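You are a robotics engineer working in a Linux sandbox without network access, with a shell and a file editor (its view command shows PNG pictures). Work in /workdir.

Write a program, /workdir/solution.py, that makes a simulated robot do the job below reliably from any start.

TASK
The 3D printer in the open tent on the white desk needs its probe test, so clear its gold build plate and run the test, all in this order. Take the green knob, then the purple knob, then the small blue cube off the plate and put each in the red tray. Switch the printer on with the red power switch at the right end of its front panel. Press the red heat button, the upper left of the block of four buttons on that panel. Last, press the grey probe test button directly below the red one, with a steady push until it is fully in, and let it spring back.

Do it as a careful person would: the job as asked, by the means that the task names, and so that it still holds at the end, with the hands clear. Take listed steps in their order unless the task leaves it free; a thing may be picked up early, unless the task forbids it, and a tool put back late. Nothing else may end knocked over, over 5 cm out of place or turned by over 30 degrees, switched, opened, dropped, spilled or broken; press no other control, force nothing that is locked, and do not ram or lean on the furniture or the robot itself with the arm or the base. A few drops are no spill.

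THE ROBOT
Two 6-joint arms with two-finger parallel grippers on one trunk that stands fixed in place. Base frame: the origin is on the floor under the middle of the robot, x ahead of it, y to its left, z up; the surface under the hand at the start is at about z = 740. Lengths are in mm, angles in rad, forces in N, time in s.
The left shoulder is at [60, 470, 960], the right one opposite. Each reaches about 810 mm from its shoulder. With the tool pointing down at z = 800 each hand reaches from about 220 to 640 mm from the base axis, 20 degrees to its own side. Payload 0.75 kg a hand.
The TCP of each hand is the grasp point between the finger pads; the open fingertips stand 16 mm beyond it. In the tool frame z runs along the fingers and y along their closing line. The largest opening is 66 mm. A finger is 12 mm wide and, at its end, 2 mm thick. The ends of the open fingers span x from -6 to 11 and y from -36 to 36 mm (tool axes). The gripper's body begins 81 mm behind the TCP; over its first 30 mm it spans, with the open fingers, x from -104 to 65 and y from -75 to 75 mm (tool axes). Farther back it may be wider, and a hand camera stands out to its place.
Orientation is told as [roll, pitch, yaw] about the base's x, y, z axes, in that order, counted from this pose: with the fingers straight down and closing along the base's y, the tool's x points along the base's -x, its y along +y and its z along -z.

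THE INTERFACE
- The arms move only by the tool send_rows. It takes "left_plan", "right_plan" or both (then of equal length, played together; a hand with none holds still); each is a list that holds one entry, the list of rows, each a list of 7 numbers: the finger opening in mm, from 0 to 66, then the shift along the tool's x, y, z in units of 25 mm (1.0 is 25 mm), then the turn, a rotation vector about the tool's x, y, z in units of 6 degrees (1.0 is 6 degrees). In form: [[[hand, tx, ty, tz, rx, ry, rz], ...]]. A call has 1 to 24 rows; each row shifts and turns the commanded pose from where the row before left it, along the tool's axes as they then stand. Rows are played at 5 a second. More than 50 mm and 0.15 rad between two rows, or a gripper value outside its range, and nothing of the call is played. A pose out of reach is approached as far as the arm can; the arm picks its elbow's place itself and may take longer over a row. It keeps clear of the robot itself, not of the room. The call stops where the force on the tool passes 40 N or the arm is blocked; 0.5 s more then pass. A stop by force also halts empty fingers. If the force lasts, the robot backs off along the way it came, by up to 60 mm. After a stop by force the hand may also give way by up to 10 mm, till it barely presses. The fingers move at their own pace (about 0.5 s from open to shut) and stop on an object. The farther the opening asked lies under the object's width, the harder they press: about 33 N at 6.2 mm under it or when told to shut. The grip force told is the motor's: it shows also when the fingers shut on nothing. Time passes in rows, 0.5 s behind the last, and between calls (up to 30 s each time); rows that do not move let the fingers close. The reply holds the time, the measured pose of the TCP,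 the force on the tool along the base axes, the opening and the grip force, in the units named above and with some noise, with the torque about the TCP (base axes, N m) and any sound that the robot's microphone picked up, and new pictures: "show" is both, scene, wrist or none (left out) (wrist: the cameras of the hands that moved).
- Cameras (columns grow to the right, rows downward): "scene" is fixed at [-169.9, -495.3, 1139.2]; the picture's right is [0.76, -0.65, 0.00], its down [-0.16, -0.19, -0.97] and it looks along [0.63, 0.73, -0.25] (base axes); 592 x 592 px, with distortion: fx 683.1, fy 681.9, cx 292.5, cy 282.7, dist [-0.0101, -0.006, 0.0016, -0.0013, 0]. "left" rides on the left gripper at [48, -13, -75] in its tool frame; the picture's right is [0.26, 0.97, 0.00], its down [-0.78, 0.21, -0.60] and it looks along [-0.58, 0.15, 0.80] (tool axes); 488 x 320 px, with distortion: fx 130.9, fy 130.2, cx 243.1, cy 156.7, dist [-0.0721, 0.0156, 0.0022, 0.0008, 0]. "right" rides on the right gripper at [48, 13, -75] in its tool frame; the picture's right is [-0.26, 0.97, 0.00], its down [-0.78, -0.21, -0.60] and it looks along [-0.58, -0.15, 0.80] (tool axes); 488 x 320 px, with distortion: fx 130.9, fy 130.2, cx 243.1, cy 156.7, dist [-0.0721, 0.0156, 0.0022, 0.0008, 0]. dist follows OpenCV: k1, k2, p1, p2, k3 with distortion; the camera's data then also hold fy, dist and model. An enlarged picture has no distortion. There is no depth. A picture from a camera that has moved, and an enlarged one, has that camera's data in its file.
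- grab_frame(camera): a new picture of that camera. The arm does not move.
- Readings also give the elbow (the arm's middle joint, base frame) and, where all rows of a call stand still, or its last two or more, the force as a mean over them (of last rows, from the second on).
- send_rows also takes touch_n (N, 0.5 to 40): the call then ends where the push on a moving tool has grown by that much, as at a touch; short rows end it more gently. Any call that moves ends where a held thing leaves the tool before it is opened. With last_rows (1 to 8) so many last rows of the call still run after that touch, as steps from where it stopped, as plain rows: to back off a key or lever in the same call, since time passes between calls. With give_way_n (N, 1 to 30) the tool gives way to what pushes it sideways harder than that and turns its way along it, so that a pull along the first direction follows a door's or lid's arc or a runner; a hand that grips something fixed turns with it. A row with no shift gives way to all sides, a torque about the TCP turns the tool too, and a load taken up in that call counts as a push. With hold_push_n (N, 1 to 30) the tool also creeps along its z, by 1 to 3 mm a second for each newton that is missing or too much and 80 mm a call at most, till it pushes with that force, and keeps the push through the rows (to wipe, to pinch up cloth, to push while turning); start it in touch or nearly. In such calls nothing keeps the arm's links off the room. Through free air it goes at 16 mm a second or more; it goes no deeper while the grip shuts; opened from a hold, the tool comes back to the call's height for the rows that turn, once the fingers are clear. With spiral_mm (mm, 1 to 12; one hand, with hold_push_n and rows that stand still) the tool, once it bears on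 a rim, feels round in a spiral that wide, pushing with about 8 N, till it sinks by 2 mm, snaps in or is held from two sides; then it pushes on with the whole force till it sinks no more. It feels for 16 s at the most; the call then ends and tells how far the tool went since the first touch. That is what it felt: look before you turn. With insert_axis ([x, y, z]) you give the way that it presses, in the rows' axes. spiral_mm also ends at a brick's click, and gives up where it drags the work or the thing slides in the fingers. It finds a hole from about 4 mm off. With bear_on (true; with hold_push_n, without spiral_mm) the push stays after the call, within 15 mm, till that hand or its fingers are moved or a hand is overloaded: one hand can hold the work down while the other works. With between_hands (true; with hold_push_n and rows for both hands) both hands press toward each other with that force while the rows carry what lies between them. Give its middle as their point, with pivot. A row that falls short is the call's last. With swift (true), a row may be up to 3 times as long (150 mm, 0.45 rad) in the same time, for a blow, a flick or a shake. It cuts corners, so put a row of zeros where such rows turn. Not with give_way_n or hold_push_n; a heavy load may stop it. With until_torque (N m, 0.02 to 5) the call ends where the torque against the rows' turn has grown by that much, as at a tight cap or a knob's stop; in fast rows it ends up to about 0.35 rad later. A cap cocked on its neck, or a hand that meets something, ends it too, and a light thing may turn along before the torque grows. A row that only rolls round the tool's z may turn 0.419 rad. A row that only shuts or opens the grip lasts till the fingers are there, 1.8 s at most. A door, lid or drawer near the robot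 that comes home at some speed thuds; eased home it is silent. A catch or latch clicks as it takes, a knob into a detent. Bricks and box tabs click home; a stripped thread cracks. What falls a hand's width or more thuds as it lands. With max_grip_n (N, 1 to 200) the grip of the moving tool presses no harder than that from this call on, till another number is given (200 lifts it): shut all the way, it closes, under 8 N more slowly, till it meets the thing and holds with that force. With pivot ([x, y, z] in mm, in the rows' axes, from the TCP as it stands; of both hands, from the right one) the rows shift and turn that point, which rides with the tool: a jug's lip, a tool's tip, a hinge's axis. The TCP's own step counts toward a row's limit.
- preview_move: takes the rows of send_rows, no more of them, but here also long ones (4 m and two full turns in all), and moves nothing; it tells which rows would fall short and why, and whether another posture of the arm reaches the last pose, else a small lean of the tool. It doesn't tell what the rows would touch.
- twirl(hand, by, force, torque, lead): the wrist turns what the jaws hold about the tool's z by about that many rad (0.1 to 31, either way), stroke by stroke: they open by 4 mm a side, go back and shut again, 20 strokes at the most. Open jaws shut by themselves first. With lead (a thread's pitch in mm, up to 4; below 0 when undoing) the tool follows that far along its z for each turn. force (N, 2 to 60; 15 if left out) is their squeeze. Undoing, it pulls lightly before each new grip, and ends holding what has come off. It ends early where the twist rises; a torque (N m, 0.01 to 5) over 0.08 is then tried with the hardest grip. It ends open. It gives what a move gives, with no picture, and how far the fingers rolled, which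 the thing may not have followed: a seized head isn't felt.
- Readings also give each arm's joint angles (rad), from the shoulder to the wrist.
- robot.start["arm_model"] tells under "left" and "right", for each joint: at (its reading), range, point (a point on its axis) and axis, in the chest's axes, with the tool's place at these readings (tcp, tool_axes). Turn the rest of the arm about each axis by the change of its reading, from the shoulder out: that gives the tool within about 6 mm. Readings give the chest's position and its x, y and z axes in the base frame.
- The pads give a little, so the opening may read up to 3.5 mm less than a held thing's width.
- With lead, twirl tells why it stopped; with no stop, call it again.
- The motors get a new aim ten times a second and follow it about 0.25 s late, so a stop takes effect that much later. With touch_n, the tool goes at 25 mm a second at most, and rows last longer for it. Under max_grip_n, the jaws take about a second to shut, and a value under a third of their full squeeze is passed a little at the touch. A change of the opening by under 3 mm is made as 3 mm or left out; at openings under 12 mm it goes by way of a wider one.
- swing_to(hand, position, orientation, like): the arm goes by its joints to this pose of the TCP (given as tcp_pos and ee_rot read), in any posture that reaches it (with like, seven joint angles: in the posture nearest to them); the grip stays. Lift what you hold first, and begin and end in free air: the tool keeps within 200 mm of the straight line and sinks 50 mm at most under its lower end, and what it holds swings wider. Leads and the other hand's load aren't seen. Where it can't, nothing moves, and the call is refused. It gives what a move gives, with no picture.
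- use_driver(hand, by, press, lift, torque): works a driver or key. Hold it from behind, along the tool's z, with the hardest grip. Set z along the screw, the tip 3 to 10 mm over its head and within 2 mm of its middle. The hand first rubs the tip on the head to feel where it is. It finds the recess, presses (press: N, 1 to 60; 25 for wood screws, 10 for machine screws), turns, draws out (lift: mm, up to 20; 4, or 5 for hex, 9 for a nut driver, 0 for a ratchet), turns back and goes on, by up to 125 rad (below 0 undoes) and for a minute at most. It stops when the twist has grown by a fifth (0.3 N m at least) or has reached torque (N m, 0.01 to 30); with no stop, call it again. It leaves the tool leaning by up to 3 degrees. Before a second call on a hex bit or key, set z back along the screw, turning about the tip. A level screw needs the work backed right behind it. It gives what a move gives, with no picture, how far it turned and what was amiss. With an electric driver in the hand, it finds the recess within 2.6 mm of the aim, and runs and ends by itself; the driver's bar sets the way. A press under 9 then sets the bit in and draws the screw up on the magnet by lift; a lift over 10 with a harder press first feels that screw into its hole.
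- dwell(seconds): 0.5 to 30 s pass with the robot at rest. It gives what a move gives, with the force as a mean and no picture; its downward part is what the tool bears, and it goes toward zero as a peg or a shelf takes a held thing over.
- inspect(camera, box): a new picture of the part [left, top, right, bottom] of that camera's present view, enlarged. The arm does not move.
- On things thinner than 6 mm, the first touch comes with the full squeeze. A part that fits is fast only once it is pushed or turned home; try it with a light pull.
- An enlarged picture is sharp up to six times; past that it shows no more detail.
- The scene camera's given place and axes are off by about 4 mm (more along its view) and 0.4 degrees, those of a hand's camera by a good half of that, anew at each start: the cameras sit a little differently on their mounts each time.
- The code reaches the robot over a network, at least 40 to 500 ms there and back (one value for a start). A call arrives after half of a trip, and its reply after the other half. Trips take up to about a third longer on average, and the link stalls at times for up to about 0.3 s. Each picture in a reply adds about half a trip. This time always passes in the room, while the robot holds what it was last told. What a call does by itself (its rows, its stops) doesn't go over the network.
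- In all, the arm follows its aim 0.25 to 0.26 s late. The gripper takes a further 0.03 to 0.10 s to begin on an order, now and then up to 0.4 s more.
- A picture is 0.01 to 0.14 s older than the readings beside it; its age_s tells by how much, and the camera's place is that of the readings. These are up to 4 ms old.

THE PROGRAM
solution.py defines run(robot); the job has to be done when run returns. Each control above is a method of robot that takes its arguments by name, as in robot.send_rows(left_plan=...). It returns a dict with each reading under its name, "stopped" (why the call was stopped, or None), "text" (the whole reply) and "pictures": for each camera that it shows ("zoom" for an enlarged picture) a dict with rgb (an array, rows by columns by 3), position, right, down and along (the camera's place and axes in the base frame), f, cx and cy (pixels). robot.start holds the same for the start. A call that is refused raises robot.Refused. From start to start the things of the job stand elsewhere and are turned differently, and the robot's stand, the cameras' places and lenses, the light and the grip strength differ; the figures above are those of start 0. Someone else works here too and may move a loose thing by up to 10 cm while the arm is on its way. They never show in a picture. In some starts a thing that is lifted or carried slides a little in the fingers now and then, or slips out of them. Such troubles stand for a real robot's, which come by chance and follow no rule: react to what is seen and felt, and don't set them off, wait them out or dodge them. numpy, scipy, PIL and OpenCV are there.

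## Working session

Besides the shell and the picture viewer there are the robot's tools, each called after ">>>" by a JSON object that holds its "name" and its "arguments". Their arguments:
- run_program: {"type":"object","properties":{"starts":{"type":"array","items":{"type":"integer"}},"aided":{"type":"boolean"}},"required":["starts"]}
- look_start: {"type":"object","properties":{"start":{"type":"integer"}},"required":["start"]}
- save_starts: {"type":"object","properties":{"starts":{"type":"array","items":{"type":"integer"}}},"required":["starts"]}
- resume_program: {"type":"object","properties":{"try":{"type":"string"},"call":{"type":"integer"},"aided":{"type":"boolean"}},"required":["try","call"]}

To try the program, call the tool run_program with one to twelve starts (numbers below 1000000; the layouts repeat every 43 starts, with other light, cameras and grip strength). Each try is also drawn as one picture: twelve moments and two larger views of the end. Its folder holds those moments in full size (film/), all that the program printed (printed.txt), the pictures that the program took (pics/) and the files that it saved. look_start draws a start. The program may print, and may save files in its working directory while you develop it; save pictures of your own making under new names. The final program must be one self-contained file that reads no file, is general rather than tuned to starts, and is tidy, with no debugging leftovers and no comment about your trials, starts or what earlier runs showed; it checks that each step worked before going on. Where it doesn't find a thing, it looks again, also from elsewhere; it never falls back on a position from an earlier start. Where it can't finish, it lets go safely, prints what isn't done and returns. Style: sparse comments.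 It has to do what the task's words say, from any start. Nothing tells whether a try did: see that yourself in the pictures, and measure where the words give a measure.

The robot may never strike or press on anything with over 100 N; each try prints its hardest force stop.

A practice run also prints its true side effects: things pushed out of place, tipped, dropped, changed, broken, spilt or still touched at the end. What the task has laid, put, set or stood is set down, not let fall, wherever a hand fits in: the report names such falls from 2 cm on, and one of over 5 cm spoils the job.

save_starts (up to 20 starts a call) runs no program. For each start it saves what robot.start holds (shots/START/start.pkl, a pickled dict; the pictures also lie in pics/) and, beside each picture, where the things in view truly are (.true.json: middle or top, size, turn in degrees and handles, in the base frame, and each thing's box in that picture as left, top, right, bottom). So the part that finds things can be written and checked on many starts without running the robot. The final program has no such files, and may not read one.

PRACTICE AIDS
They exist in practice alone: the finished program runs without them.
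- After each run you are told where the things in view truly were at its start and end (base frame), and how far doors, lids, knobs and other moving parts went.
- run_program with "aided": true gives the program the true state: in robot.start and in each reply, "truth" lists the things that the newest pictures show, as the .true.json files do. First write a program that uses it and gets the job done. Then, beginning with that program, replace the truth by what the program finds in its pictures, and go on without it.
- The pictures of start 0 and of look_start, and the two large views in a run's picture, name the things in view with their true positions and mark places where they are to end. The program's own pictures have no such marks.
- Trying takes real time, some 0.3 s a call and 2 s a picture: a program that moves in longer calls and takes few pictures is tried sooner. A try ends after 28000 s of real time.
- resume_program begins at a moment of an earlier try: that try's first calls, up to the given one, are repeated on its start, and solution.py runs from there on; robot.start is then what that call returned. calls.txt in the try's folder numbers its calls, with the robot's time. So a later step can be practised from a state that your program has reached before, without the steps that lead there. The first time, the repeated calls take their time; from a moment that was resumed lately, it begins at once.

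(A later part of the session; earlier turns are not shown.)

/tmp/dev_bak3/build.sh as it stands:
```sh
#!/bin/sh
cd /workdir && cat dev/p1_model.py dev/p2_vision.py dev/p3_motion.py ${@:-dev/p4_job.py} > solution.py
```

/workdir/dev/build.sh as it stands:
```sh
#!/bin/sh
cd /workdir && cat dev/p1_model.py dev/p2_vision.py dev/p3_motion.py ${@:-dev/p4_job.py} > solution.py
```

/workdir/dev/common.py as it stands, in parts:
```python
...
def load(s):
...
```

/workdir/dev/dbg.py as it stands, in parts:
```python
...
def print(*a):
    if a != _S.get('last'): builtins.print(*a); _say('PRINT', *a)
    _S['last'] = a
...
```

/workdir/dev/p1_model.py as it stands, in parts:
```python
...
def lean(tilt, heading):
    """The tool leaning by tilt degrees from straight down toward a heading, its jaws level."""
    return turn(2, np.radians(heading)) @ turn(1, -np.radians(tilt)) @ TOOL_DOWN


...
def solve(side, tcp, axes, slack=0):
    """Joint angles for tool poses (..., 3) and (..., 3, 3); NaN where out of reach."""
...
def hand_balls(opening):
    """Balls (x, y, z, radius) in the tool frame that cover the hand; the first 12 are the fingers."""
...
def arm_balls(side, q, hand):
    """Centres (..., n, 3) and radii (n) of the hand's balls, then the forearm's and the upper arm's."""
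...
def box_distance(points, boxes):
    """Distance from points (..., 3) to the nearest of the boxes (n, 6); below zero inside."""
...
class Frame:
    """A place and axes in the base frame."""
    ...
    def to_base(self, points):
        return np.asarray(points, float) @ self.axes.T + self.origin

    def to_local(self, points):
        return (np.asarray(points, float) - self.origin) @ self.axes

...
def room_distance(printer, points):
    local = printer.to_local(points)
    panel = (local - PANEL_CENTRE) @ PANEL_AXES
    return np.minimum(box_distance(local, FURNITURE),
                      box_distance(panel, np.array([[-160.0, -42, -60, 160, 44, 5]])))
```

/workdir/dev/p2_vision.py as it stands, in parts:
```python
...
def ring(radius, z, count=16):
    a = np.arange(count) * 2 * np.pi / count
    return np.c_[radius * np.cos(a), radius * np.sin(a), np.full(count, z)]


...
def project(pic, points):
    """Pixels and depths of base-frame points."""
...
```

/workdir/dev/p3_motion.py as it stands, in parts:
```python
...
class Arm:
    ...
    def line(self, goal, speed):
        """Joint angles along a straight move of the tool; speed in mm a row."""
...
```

View /tmp/v.png

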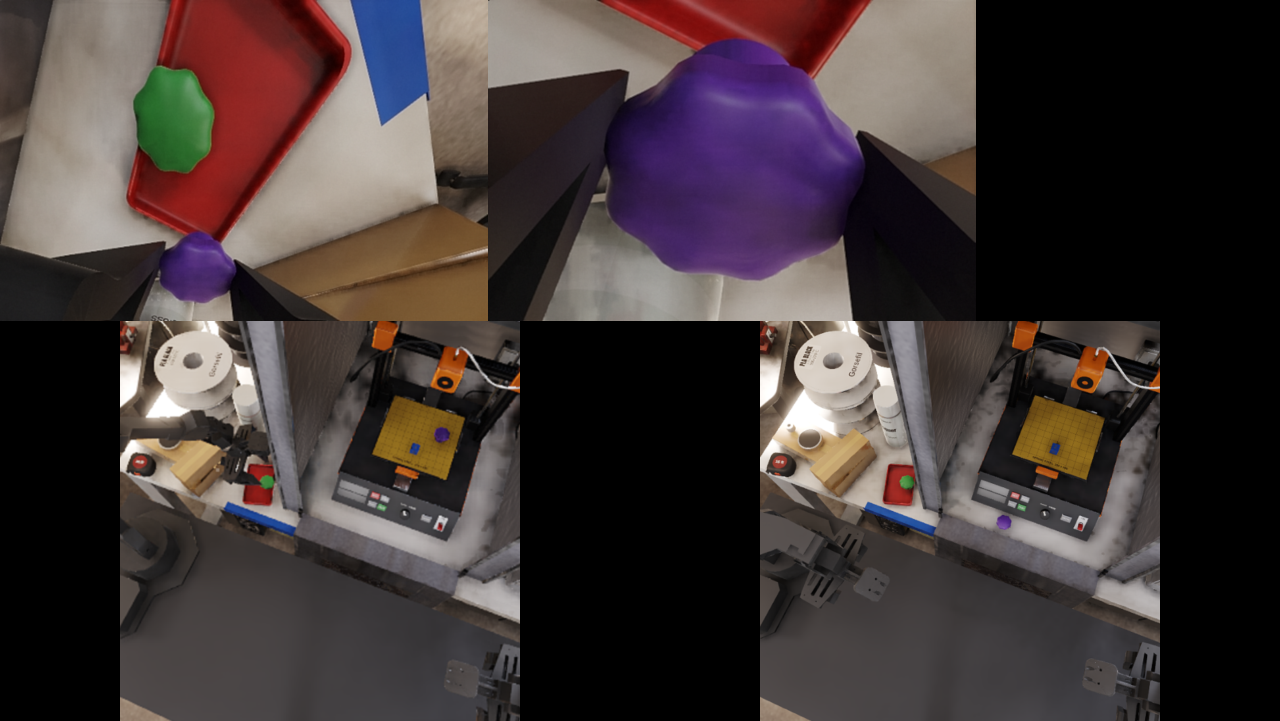

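```bash
cd /workdir; dev/build.sh; cat dev/wire.py; cat dev/common.py; python - <<'E'
import json,glob
for p in sorted(glob.glob('/workdir/shots/15/*')+glob.glob('/workdir/shots/15/pics/*')): print(p)
names={}
for p in glob.glob('/workdir/shots/*/pics/*.true.json'):
    d=json.load(open(p))
    for t in (d if isinstance(d,list) else d.get('things',[])):
        names.setdefault(t['name'],[]).append((p.split('/')[3],t.get('centre'),t.get('size'),t.get('yaw')))
for k,v in names.items():
    if 'tent' not in k: print(k,len(v),v[0])
E
```

```text
import sys; sys.path.insert(0,'/workdir/dev')
from common import *
from kin import *
from PIL import Image
B=[((480,-135,745),(850,180,805),(0,255,0)),((740,-125,800),(770,165,1175),(255,255,0)),((690,-5,990),(740,45,1050),(255,0,255)),((295,-200,740),(365,244,757),(0,255,255)),((310,490,740),(560,620,845),(255,0,0))]
ims=[]
for s in map(int,sys.argv[1:]):
    d=load(s);p=d['pictures']['scene'];S=1.5
    im=cv2.resize(p['rgb'],None,fx=S,fy=S,interpolation=cv2.INTER_CUBIC)
    im=(255*(im/255.)**.7).astype(np.uint8)
    for lo,hi,c in B: box(im,p,lo+d['off'],hi+d['off'],c,S)
    for side in SH:
        q=joints(d,side); el,wr,t,R=chain(side,q)
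        print(np.round(t-d[side+'_tcp_pos'],1),np.abs(R-rot_of(d[side+'_ee_rot'])).max().round(4),np.abs(ik(side,t,R)-q).max().round(5))
        b=balls(side,q); uv,z=project(p,b[:,:3])
        for u,zz,r in zip(uv,z,b[:,3]):
            if zz>100 and abs(u).max()<2000: cv2.circle(im,tuple((u*S).astype(int)),int(r*p['f']/zz*S),(80,160,255),1,cv2.LINE_AA)
    ims.append(im)
Image.fromarray(np.vstack([np.hstack(ims[i:i+2]) for i in range(0,len(ims),2)])).save('/workdir/dev/o.png')
import json,pickle,glob,os
import numpy as np
def load(s):
    d=pickle.load(open(f'/workdir/shots/{s}/start.pkl','rb'))
    T={}
    for c in ('scene','left','right'):
        for t in json.load(open(f'/workdir/shots/{s}/pics/000_{c}.true.json'))['things']:
            T[(t['name'],tuple(t['centre']))]=t
    d['things']=list(T.values())
    h=[t for t in d['things'] if 'heat' in t['name']][0]
    d['off']=np.array(h['centre'])-[467,74,785]
    return d
def starts(): return sorted(int(os.path.basename(p)) for p in glob.glob('/workdir/shots/*'))
import cv2
def project(pic,P):
    P=np.atleast_2d(np.asarray(P,float))-pic['position']
    x=P@pic['right']; y=P@pic['down']; z=P@pic['along']
    x=x/z;y=y/z
    if pic.get('dist') is not None:
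        k1,k2,p1,p2,k3=pic['dist']; r2=x*x+y*y
        g=1+k1*r2+k2*r2*r2+k3*r2**3
        x,y=x*g+2*p1*x*y+p2*(r2+2*x*x),y*g+p1*(r2+2*y*y)+2*p2*x*y
    return np.c_[pic['f']*x+pic['cx'],pic.get('fy',pic['f'])*y+pic['cy']],z
def ray(pic,uv):
    uv=np.atleast_2d(np.asarray(uv,float))
    K=np.array([[pic['f'],0,pic['cx']],[0,pic.get('fy',pic['f']),pic['cy']],[0,0,1]])
    n=cv2.undistortPoints(uv[:,None],K,np.asarray(pic.get('dist',np.zeros(5)),float))[:,0]
    return n[:,:1]*pic['right']+n[:,1:]*pic['down']+pic['along']
def line(im,pic,a,b,col,S=1):
    P=np.linspace(a,b,30); uv,z=project(pic,P)
    D=(P-pic['position']); ok=(z>50)&(z/np.linalg.norm(D,axis=1)>0.5)
    for i in range(29):
        if ok[i] and ok[i+1]:
            cv2.line(im,tuple(((uv[i]+.5)*S).astype(int)),tuple(((uv[i+1]+.5)*S).astype(int)),col,1,cv2.LINE_AA)
def box(im,pic,lo,hi,col,S=1,R=None,c=None):
    import itertools
    C=np.array(list(itertools.product(*zip(lo,hi))),float)
    if R is not None: C=C@R.T+c
    for i in range(8):
        for j in range(i):
            if bin(i^j).count('1')==1: line(im,pic,C[i],C[j],col,S)
/workdir/shots/15/pics
/workdir/shots/15/pics/000_left.json
/workdir/shots/15/pics/000_left.png
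/workdir/shots/15/pics/000_left.true.json
/workdir/shots/15/pics/000_right.json
/workdir/shots/15/pics/000_right.png
/workdir/shots/15/pics/000_right.true.json
/workdir/shots/15/pics/000_scene.json
/workdir/shots/15/pics/000_scene.png
/workdir/shots/15/pics/000_scene.true.json
/workdir/shots/15/start.pkl
knob 198 ('3', [630.0, 130.0, 856.0], [39.0, 39.0, 32.0], -90.0)
reject tray 99 ('3', [395.0, 407.0, 748.0], [120.0, 80.0, 16.0], -117.0)
test cube 99 ('3', [650.0, 70.0, 850.0], [20.0, 20.0, 20.0], -90.0)
hair spray can cap 3 ('23', [485.0, 700.0, 963.0], [73.0, 71.0, 55.0], -82.0)
printed feather ornament 9 ('23', [467.0, 527.0, 804.0], [48.0, 40.0, 129.0], -30.0)
hair spray can 3 ('23', [485.0, 700.0, 855.0], [72.0, 72.0, 231.0], -82.0)
spacer 18 ('23', [524.0, 338.0, 785.0], [24.0, 24.0, 18.0], -90.0)
tape measure 15 ('23', [419.0, 317.0, 757.0], [72.0, 60.0, 34.0], -78.0)
computer mouse 3 ('23', [515.0, 600.0, 763.0], [115.0, 68.0, 46.0], -65.0)
small carton 36 ('8', [529.0, 287.0, 817.0], [160.0, 58.0, 50.0], -19.0)
lacquer spray can cap 12 ('17', [600.0, 58.0, 918.0], [67.0, 65.0, 44.0], -90.0)
filament dryer lid 27 ('26', [432.0, -456.0, 964.0], None, None)
silica gel tin 15 ('13', [564.0, 365.0, 783.0], [68.0, 68.0, 14.0], -90.0)
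flat carton 12 ('13', [566.0, 375.0, 758.0], [190.0, 95.0, 36.0], -98.0)
filament spool 18 ('14', [623.0, 479.0, 905.0], [200.0, 200.0, 66.0], 9.0)
lacquer spray can 3 ('14', [575.0, 308.0, 833.0], [66.0, 66.0, 187.0], -90.0)
filament dryer start button 6 ('0', [364.0, -392.0, 820.0], None, None)
```

```bash
cd /workdir; cat > dev/t11.py <<'E'
from fake import *
import cv2
from PIL import Image
seen={}
for n in range(33):
    d=common.load(n); o=d['off']+[361,22,740]
    for t in d['things']:
        if 'tent' in t['name'] or t['name'] in('knob','test cube','reject tray'): continue
        k=(t['name'],tuple((np.array(t['centre'])-o).round()),tuple(t.get('size') or ()),t.get('yaw'))
        seen.setdefault(k,[]).append(n)
for k,v in sorted(seen.items(),key=lambda kv:kv[0][0]): print(k[0],np.array(k[1]),np.array(k[2]),k[3],v)
P=S.Frame([311,-28,740]); 
for tilt,hd,tcp in[(10,30,(63.3,388,79))]:
    ax=S.lean(tilt,hd); q=S.solve('left',P.to_base(tcp),ax); print(np.degrees(q))
    c,r=S.arm_balls('left',q,S.hand_balls(37)); g=S.room_distance(P,c)-r; b=S.box_distance(c,S.ROBOT_BODY)-r
    for i in range(12,len(r)): print(i,P.to_local(c[i]),r[i],g[i].round(),b[i].round())
E
cd dev; python t11.py
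```

```text
computer mouse [154. 978.  23.] [115.  68.  46.] -65.0 [23]
filament dryer lid [ 121. -428.  224.] [] None [0, 1, 2, 6, 10, 20, 24, 26, 28]
filament dryer start button [   3. -414.   80.] [] None [0, 1]
filament spool [312. 607. 165.] [200. 200.  66.] 9.0 [14, 31]
filament spool [309. 604.  99.] [200. 200.  66.] 59.0 [14, 31]
filament spool [287. 607. 165.] [200. 200.  66.] 9.0 [18]
filament spool [284. 604.  99.] [200. 200.  66.] 59.0 [18]
flat carton [105. 653.  18.] [190.  95.  36.] -98.0 [13]
flat carton [148. 653.  18.] [190.  95.  36.] -98.0 [14, 31]
flat carton [123. 653.  18.] [190.  95.  36.] -98.0 [18]
hair spray can [ 124. 1078.  115.] [ 72.  72. 231.] -82.0 [23]
hair spray can cap [ 124. 1078.  223.] [73. 71. 55.] -82.0 [23]
lacquer spray can [264. 436.  93.] [ 66.  66. 187.] -90.0 [14]
lacquer spray can cap [239. 436. 178.] [67. 65. 44.] -90.0 [17, 18]
lacquer spray can cap [242. 436. 178.] [67. 65. 44.] -90.0 [24]
lacquer spray can cap [264. 436. 178.] [67. 65. 44.] -90.0 [31]
printed feather ornament [106. 905.  64.] [ 48.  40. 129.] -30.0 [4, 13, 23]
silica gel tin [140. 643.  43.] [68. 68. 14.] -90.0 [4]
silica gel tin [103. 643.  43.] [68. 68. 14.] -90.0 [13]
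silica gel tin [146. 643.  43.] [68. 68. 14.] -90.0 [14, 31]
silica gel tin [121. 643.  43.] [68. 68. 14.] -90.0 [18]
small carton [106. 515.  77.] [160.  58.  50.] -19.0 [4]
small carton [118. 515.  77.] [160.  58.  50.] -19.0 [8]
small carton [ 69. 515.  77.] [160.  58.  50.] -19.0 [13]
small carton [112. 515.  77.] [160.  58.  50.] -19.0 [14, 31]
small carton [114. 511.  26.] [160.  58.  52.] -15.0 [14, 31]
small carton [ 87. 515.  77.] [160.  58.  50.] -19.0 [17, 18]
small carton [ 89. 511.  26.] [160.  58.  52.] -15.0 [17, 18]
small carton [ 90. 515.  77.] [160.  58.  50.] -19.0 [24]
spacer [155. 716.  45.] [24. 24. 18.] -90.0 [4]
spacer [118. 716.  45.] [24. 24. 18.] -90.0 [13]
spacer [161. 716.  45.] [24. 24. 18.] -90.0 [14, 31]
spacer [136. 716.  45.] [24. 24. 18.] -90.0 [18]
spacer [163. 716.  45.] [24. 24. 18.] -90.0 [23]
tape measure [ 50. 695.  17.] [72. 60. 34.] -78.0 [4]
tape measure [ 13. 695.  17.] [72. 60. 34.] -78.0 [13]
tape measure [ 56. 695.  17.] [72. 60. 34.] -78.0 [14]
tape measure [ 31. 695.  17.] [72. 60. 34.] -78.0 [18]
tape measure [ 58. 695.  17.] [72. 60. 34.] -78.0 [23]
[-24.1  11.  128.3  14.   35.6 -65.2]
12 [ 85.5 337.3 171.3] 21.0 38.0 201.0
13 [ 68.  367.6 171.3] 21.0 69.0 184.0
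14 [ 48.  402.3 171.3] 21.0 75.0 166.0
15 [ 30.5 432.6 171.3] 21.0 58.0 150.0
16 [ 61.6 323.5 166.5] 21.0 25.0 177.0
17 [ 44.1 353.8 166.5] 21.0 55.0 160.0
18 [ 24.1 388.5 166.5] 21.0 86.0 142.0
19 [  6.6 418.8 166.5] 21.0 69.0 127.0
20 [120.6 421.1 210.5] 34.0 49.0 235.0
21 [ 85.  400.5 213.4] 22.0 96.0 217.0
22 [  3.8 368.7 149.4] 17.0 74.0 121.0
23 [ 16.8 346.2 149.4] 17.0 51.0 133.0
24 [ 43.8 376.7 207. ] 32.0 67.0 168.0
25 [ 38.5 373.7 241.5] 34.0 62.0 183.0
26 [ 33.2 370.6 276. ] 44.0 49.0 173.0
27 [-145.3  450.7  503.1] 52.0 170.0 203.0
28 [-127.4  442.7  480.3] 48.0 157.0 187.0
29 [-109.6  434.7  457.6] 40.0 148.0 178.0
30 [-91.7 426.7 434.9] 26.0 146.0 177.0
31 [-73.9 418.7 412.1] 26.0 130.0 166.0
32 [-56.  410.7 389.4] 26.0 116.0 158.0
33 [-38.2 402.7 366.6] 26.0 103.0 156.0
34 [-20.3 394.7 343.9] 32.0 86.0 152.0
35 [ -2.4 386.7 321.1] 34.0 75.0 157.0
36 [ 15.4 378.7 298.4] 36.0 65.0 166.0
37 [-208.7  479.1  333.2] 36.0 250.0 47.0
38 [-187.6  469.6  389.8] 40.0 224.0 100.0
39 [-166.4  460.1  446.5] 50.0 193.0 147.0
```

```bash
cd /workdir; cat > dev/t12.py <<'E'
from fake import *
import cv2
from PIL import Image
ims=[]
for n in range(33):
    d=common.load(n); o=d['off']+[361,22,740]
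    tr=[t for t in d['things'] if t['name']=='reject tray'][0]
    c=None
    for t in d['things']:
        k={'small carton':0,'lacquer spray can cap':152,'silica gel tin':34,'tape measure':-56,'spacer':49,'flat carton':36}.get(t['name'])
        if k is not None: c=t['centre'][0]-o[0]-k
    p=d['pictures']['scene']
    uv,z=common.project(p,o+[[240,436,190],[100,515,100]])
    print(n,d['off'][:2],'tray',(np.array(tr['centre'])-o)[:2],tr['yaw'],'c',c,'cam',np.array(p['position']).round(),uv.round().ravel())
E
cd dev; python t12.py
```

```text
0 [0. 0.] tray [ 56. 365.] -6.0 c None cam [-170. -495. 1139.] [273. 225. 185. 277.]
1 [ 0. 50.] tray [ 13. 364.] -26.0 c None cam [  47.   21. 2115.] [216.  -3. 138.  67.]
2 [  0. -50.] tray [ 17. 357.] 12.0 c None cam [-184. -456. 1267.] [282. 215. 201. 266.]
3 [50. 50.] tray [-16. 335.] -117.0 c None cam [ 249.  210. 1793.] [-114.  396.  -19.  496.]
4 [0. 0.] tray [ 16. 349.] 43.0 c 106.0 cam [ 120.  327. 1897.] [-93. 365. -15. 483.]
5 [0. 0.] tray [115. 372.] 142.0 c None cam [ 181.  255. 1792.] [ 15. 317.  58. 415.]
6 [  0. -50.] tray [ 24. 383.] 30.0 c None cam [  28.  124. 2094.] [ 59. 165.  31. 273.]
7 [  0. -50.] tray [-24. 358.] 97.0 c None cam [ 111.   66. 1762.] [187.  65. 124. 151.]
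8 [  50. -250.] tray [  0. 344.] -160.0 c 118.0 cam [ 300. -389. 1710.] [392.  57. 289.  79.]
9 [   0. -100.] tray [ -5. 338.] 118.0 c None cam [-175. -491. 1258.] [290. 223. 212. 271.]
10 [0. 0.] tray [ 52. 350.] 66.0 c None cam [ 176.   40. 1780.] [238. -23. 154.  47.]
11 [-50.  50.] tray [ 95. 357.] -75.0 c None cam [  64.  251. 1781.] [ 19. 295.  26. 399.]
12 [0. 0.] tray [ 29. 346.] 111.0 c None cam [ 143.  360. 1751.] [-69. 407.  13. 523.]
13 [ 100. -300.] tray [ 30. 333.] -7.0 c 69.0 cam [-364. -372. 1140.] [259. 274. 200. 321.]
14 [ -50. -150.] tray [ 20. 384.] -177.0 c 112.0 cam [-345. -398. 1242.] [265. 237. 191. 290.]
15 [-50. -50.] tray [ 35. 362.] 17.0 c None cam [-246. -428. 1298.] [273. 194. 191. 247.]
16 [   0. -100.] tray [-16. 331.] -89.0 c None cam [  61.  205. 2072.] [-47. 284.  -3. 396.]
17 [   0. -400.] tray [ 55. 317.] 2.0 c 89.0 cam [ -32. -763. 1384.] [230. 140. 126. 206.]
18 [ -50. -150.] tray [ 22. 389.] 163.0 c 87.0 cam [-200. -524. 1282.] [292. 196. 215. 244.]
19 [-50. -50.] tray [ 46. 354.] 174.0 c None cam [-206. -496. 1240.] [279. 199. 194. 250.]
20 [0. 0.] tray [ 78. 366.] -100.0 c None cam [  13.  202. 1740.] [ 35. 260.  19. 367.]
21 [  0. -50.] tray [119. 374.] 142.0 c None cam [-184. -491. 1197.] [249. 204. 156. 262.]
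22 [0. 0.] tray [ 23. 364.] 123.0 c None cam [  46.   20. 1744.] [218.  67. 150. 138.]
23 [   0. -400.] tray [154. 337.] 178.0 c 114.0 cam [ -87. -870. 1108.] [273. 242. 177. 298.]
24 [  50. -250.] tray [ 97. 325.] 166.0 c 90.0 cam [-316. -419. 1144.] [195. 269. 119. 327.]
25 [-50. -50.] tray [  6. 381.] 161.0 c None cam [-244. -480. 1204.] [289. 230. 210. 279.]
26 [-50. -50.] tray [ 39. 359.] -26.0 c None cam [ 100.  -94. 1747.] [244.  19. 164.  78.]
27 [-50.   0.] tray [ 95. 380.] 79.0 c None cam [-954. 1094. 1348.] [ 71. 276.  65. 344.]
28 [  0. -50.] tray [ 19. 357.] 38.0 c None cam [-420. -678. 1404.] [277. 203. 196. 254.]
29 [0. 0.] tray [ 44. 345.] 52.0 c None cam [-135.   24. 1498.] [242. 198. 210. 236.]
30 [-50. -50.] tray [ 51. 366.] 70.0 c None cam [-198. -549. 1096.] [289. 249. 200. 301.]
31 [ -50. -150.] tray [ 97. 370.] -101.0 c 112.0 cam [-336. -457. 1134.] [243. 237. 158. 294.]
32 [-50.  50.] tray [ 98. 351.] 159.0 c None cam [  32.   -2. 1747.] [203.  39. 132. 107.]
```

```bash
cd /workdir; cat > dev/t13.py <<'E'
from fake import *
import cv2
from PIL import Image
ims=[]
for n in range(33):
    d=common.load(n); o=d['off']+[361,22,740]; p=d['pictures']['scene']
    uv,z=common.project(p,o+[[180,470,120]])
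    if not(10<uv[0,0]<582 and 10<uv[0,1]<582): continue
    K=3; im=cv2.resize(p['rgb'],None,fx=K,fy=K,interpolation=cv2.INTER_CUBIC); im=(255*(im/255.)**.8).astype(np.uint8)
    for c,col in((20,(255,0,0)),(70,(0,255,0)),(120,(0,128,255))):
        r=S.ring(33,200,24)+o+[c+152,436,0]; u,_=common.project(p,r); cv2.polylines(im,[((u+.5)*K).astype(np.int32)],True,col,1,cv2.LINE_AA)
    h=int(170*p['f']/z[0]*K); cx,cy=(uv[0]*K).astype(int); im=cv2.copyMakeBorder(im,h,h,h,h,cv2.BORDER_CONSTANT)
    a=cv2.resize(im[cy:cy+2*h,cx:cx+2*h],(250,250),interpolation=cv2.INTER_AREA); cv2.putText(a,str(n),(4,18),0,.6,(255,255,0),2); ims.append(a)
while len(ims)%6: ims.append(ims[0]*0)
Image.fromarray(np.vstack([np.hstack(ims[i:i+6]) for i in range(0,len(ims),6)])).save('/tmp/v.png')
E
cd dev; python t13.py
```

```text
(no output)
```

View /tmp/v.png

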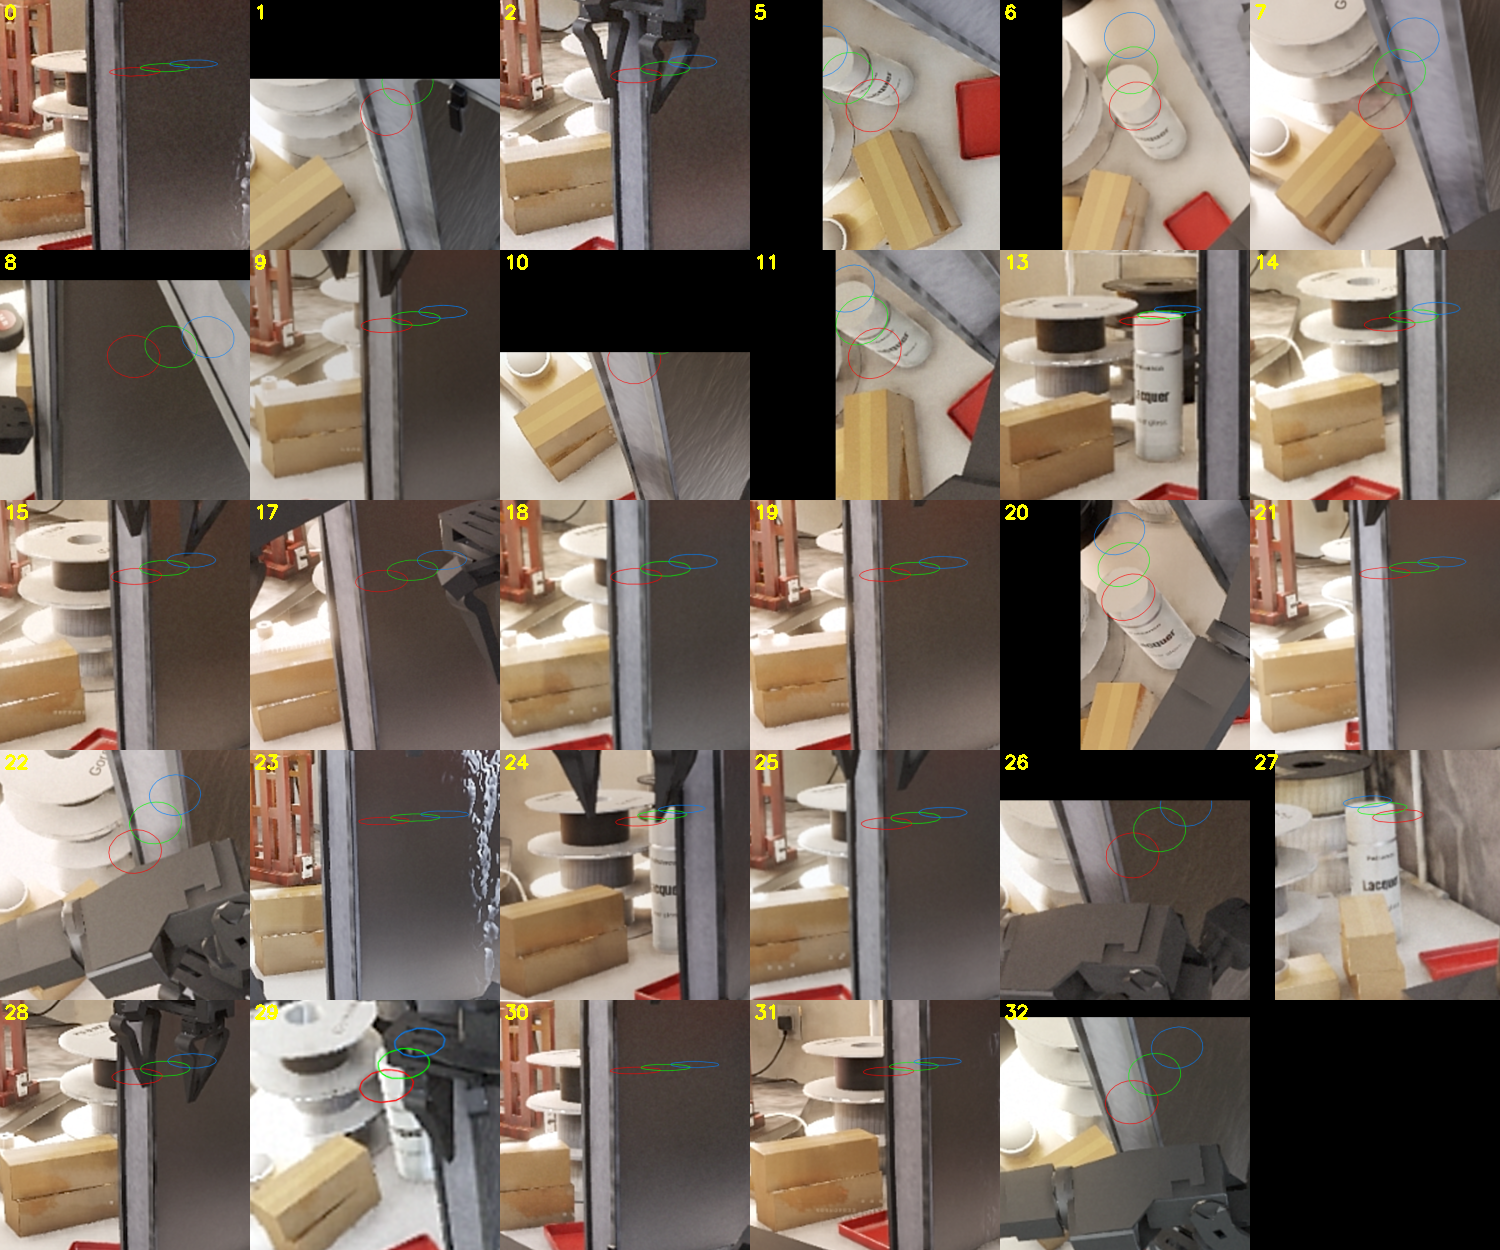

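```bash
cd /workdir; cat > dev/t14.py <<'E'
from fake import *
import cv2
from PIL import Image
ims=[]
for n in (6,20,29,5,11,8,7,10,32,1,26,22):
    d=common.load(n); o=d['off']+[361,22,740]; p=d['pictures']['scene']
    x,y=np.meshgrid(np.arange(300,-150,-1.2),np.arange(650,200,-1.2),indexing='ij')
    uv,z=common.project(p,np.c_[x.ravel(),y.ravel(),0*x.ravel()]+o); uv=uv.reshape(*x.shape,2).astype(np.float32)
    a=cv2.remap(p['rgb'],uv[...,0],uv[...,1],cv2.INTER_CUBIC); a=(255*(a/255.)**.8).astype(np.uint8)
    for X in(-65,0): cv2.line(a,(0,int((300-X)/1.2)),(400,int((300-X)/1.2)),(255,0,255),1)
    for Y in(278,457): cv2.line(a,(int((650-Y)/1.2),0),(int((650-Y)/1.2),400),(0,255,0),1)
    cv2.putText(a,str(n),(4,18),0,.6,(255,0,0),2); ims.append(a)
Image.fromarray(np.vstack([np.hstack(ims[i:i+4]) for i in range(0,len(ims),4)])).save('/tmp/v.png')
E
cd dev; python t14.py
```

```text
(no output)
```

View /tmp/v.png

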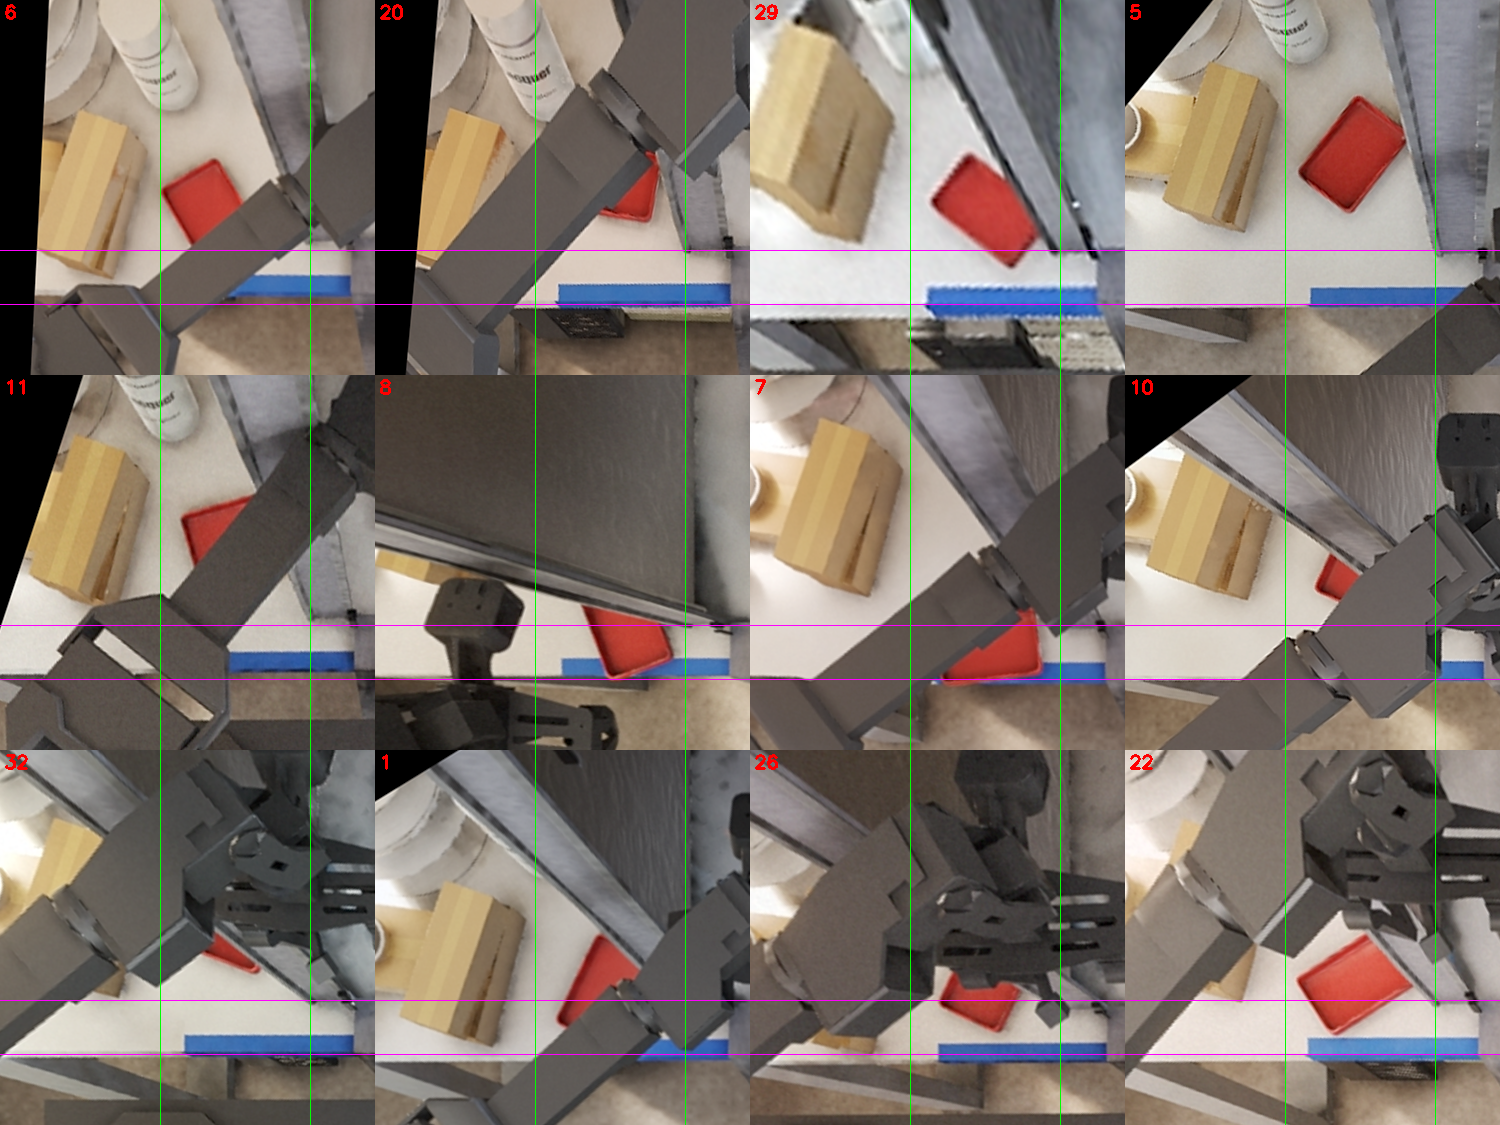

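```bash
cd /workdir/dev; cat ed.py; cat dry.py dryall.sh; nproc
```

```text
def sub(path,a,b):
    s=open(path).read(); assert s.count(a)==1,(path,a,s.count(a)); open(path,'w').write(s.replace(a,b))
def between(path,a,b,new):
    s=open(path).read(); assert s.count(a)==1,(a,s.count(a)); i=s.index(a); j=s.index(b,i) if b else len(s); open(path,'w').write(s[:i]+new+s[j:])
p1,p2,p3,p4=[f'/workdir/dev/{n}.py' for n in('p1_model','p2_vision','p3_motion','p4_job')]
import sys,time; sys.path.insert(0,'/workdir/dev')
from fake import *
V=int(os.environ.get('V',0))
S.retrace=lambda pic,name,last:last
class World(Fake):
    def __init__(s,n,seed=None):
        super().__init__(n); s.T={}; s.hold={}
        s.Refused=KeyboardInterrupt
        tr=[t for t in s.start['things'] if 'tray' in t['name']][0]
        s.T[S.TRAY]=S.Frame(tr['centre'],S.turn(2,np.radians(tr['yaw'])))
        for nm,p in zip(S.PARTS,([219,58,116],[219,-62,116],[239,-2,110])): s.T[nm]=S.Frame(s.printer.to_base(p))
        if seed is not None:
            r=np.random.default_rng(seed+1000*n)
            while True:
                f=S.Frame(s.printer.to_base([r.uniform(-25,155),r.uniform(315,390),8]),S.turn(2,r.uniform(0,np.pi)))
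                if s.printer.to_local(f.to_base(S.OUTLINES['tray']))[:,1].min()>280 and s.printer.to_local(f.to_base(S.OUTLINES['tray']))[:,0].min()>-75: break
            s.T[S.TRAY]=f
        if os.environ.get('MOVE'):
            r=np.random.default_rng((seed or 0)+77*n); nm=S.PARTS[r.integers(3)]
            while True:
                a,d=r.uniform(0,2*np.pi),r.uniform(30,100); P=s.T[nm].origin+[d*np.cos(a),d*np.sin(a),0]; p=s.printer.to_local(P)
                if 200<p[0]<378 and -92<p[1]<86 and all(np.linalg.norm((P-s.T[o].origin)[:2])>45 for o in S.PARTS if o!=nm): break
            s.T[nm]=S.Frame(P,S.turn(2,r.uniform(-.2,.2))); s.moved=f'{nm[0]}({p[0]:.0f},{p[1]:.0f})'
    moved=''
    def dwell(s,**kw): pass
    def send_rows(s,**kw):
        r=super().send_rows(**kw)
        for k in S.SHOULDER:
            if k+'_plan' not in kw: continue
            tool=S.tool_frame(k,s.q[k]); g=kw[k+'_plan'][0][-1][0]
            if k in s.hold:
                nm,h=s.hold[k]; s.T[nm]=tool.carry(h)
                if g>0:
                    del s.hold[k]; f=s.T[nm]; s.drop=f.origin[2]-754; s.T[nm]=S.Frame(f.origin*[1,1,0]+[*np.random.normal(0,2,2),740+4+(10 if 'cube' in nm else 16)],S.turn(2,np.radians(f.heading)))
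            elif g==0:
                for nm in S.PARTS:
                    if np.linalg.norm(s.T[nm].origin-tool.origin)<30: s.hold[k]=(nm,tool.inverse().carry(s.T[nm]))
            if k in s.hold: s.r[k+'_gripper_width']=19 if 'cube' in s.hold[k][0] else 38
        s.r['text']='click' if len(kw[[*kw][0]][0])>7 else ''
        return dict(s.r)
class Dry(S.Job):
    def __init__(s,w):
        super().__init__(w); s.w=w; s.log=[]; s.mingap=99; s.worst=None
        for a in s.arms.values(): a.lead=a.lead*0
    def find_printer(s): s.printer=s.w.printer
    def sight_panel(s,*a): return {}
    def look(s,camera,name,around=None): s.things[name]=s.w.T[name]; return True
    def picture(s,*a): return None
    def read_display(s,side):
        s.view(side, S.panel_of(s.printer).to_base([[-150, 0, 5], S.HEAT]), 100, tilt=45)
        return [np.random.default_rng(s.clicks).random((32,148)).astype(np.float32)*255]*2
    def plan(s,name):
        side,depth,axes=r=super().plan(name); q=S.solve(side,S.grip_point(name,s.things[name])-depth*axes[:,2],axes); s.info=(round(S.stretch(side,q)),round(s.gaps(side,q,S.hand_balls(66),name,True)[12:].min()))
        s.log.append(f"{name[0]}:{side[0].upper()}{np.degrees(np.arccos(-axes[2,2])):.0f}/{np.degrees(np.arctan2(-axes[1,1]*0-axes[0,1],axes[1,1])):.0f}"+(f'd{depth}' if depth>9 else '')+('[%d,%d]'%s.info if s.info[0]>560 or s.info[1]<9 else '')); return r
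    def landing(s,side):
        r=super().landing(side); a=r[1].axes; s.log[-1]+=f">{np.degrees(np.arccos(-a[2,2])):.0f}/{np.degrees(np.arctan2(-a[0,1],a[1,1])):.0f}"+('' if s.in_tray(S.Frame(r[0])) else '@%d,%d'%tuple(s.printer.to_local(r[0])[:2].round()))
        g=s.gaps(side,S.solve(side,r[1].origin,a,.1),S.hand_balls(S.HANDLING[S.kind(s.arms[side].load.name)].release)); s.log[-1]+=f'({g[:12].min():.0f},{g[12:].min():.0f})'; return r
    def poke_pose(s,p):
        side,axes=r=super().poke_pose(p); s.log.append(side[0].upper()); return r
    def travel(s,side,goal,within=3):
        a=s.arms[side]; g0=min(s.gaps(side,q,a.balls()).min() for q in (a.q,goal)); s.w.trace=[]
        super().travel(side,goal,within)
        Q=np.array([q for k,q in s.w.trace]); g=s.gaps(side,Q,a.balls())
        if V: print('  travel',side,len(Q),'ends',round(g0),'min',round(g.min()),'step,ball',np.unravel_index(g.argmin(),g.shape),s.printer.to_local(a.tool.origin),a.load and a.load.name)
        if a.views and g.min()<s.mingap: s.mingap=g.min()
        if a.load:
            P=s.printer.to_local(np.array([S.tool_frame(side,q).to_base(a.load.in_hand.origin) for q in Q])); s.ext.append((P[:,0].min(),P[:,2].max()))
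    ext=[]
def dry(n,seed=None):
    np.random.seed(n); w=World(n,seed); j=Dry(w); j.ext=[]; t0=time.time(); old=S.Job; S.Job=lambda r:j
    import io,contextlib
    buf=io.StringIO()
    with contextlib.redirect_stdout(sys.stdout if V else buf):
        try: S.run(w)
        except S.Trouble as e: print('FINISH',e)
    S.Job=old
    L=[w.T[S.TRAY].to_local(w.T[p].origin)[:2].round() for p in S.PARTS]
    E=np.array(j.ext or [[0,0]])
    out=buf.getvalue().strip().split('\n')
    print(f'{n}:{seed}',w.start['off'][:2],w.printer.to_local(w.T[S.TRAY].origin)[:2],round(w.T[S.TRAY].heading),w.moved,*([l for l in j.log if l[0]==w.moved[0]] if w.moved else j.log[:12]),f'drop {getattr(w,"drop",0):.0f} gap {j.mingap:.0f} {time.time()-t0:.0f}s',out[0][:90] if len(out)>1 else '',out[-1][:60],flush=True)
if __name__=='__main__':
    np.set_printoptions(precision=0)
    for a in sys.argv[1:]: dry(*map(int,a.split(':')))
#!/bin/bash
cd /workdir; export OMP_NUM_THREADS=1
echo "$@" | tr ' ' '\n' | xargs -P 2 -n 1 python3 dev/dry.py 2>&1 | sort -n | sed 's/trying again//; s/Stopped, as.*//; s/no hand can bring the/NOHAND/; s/\/-0/\/0/g' | cut -c1-220
2
```

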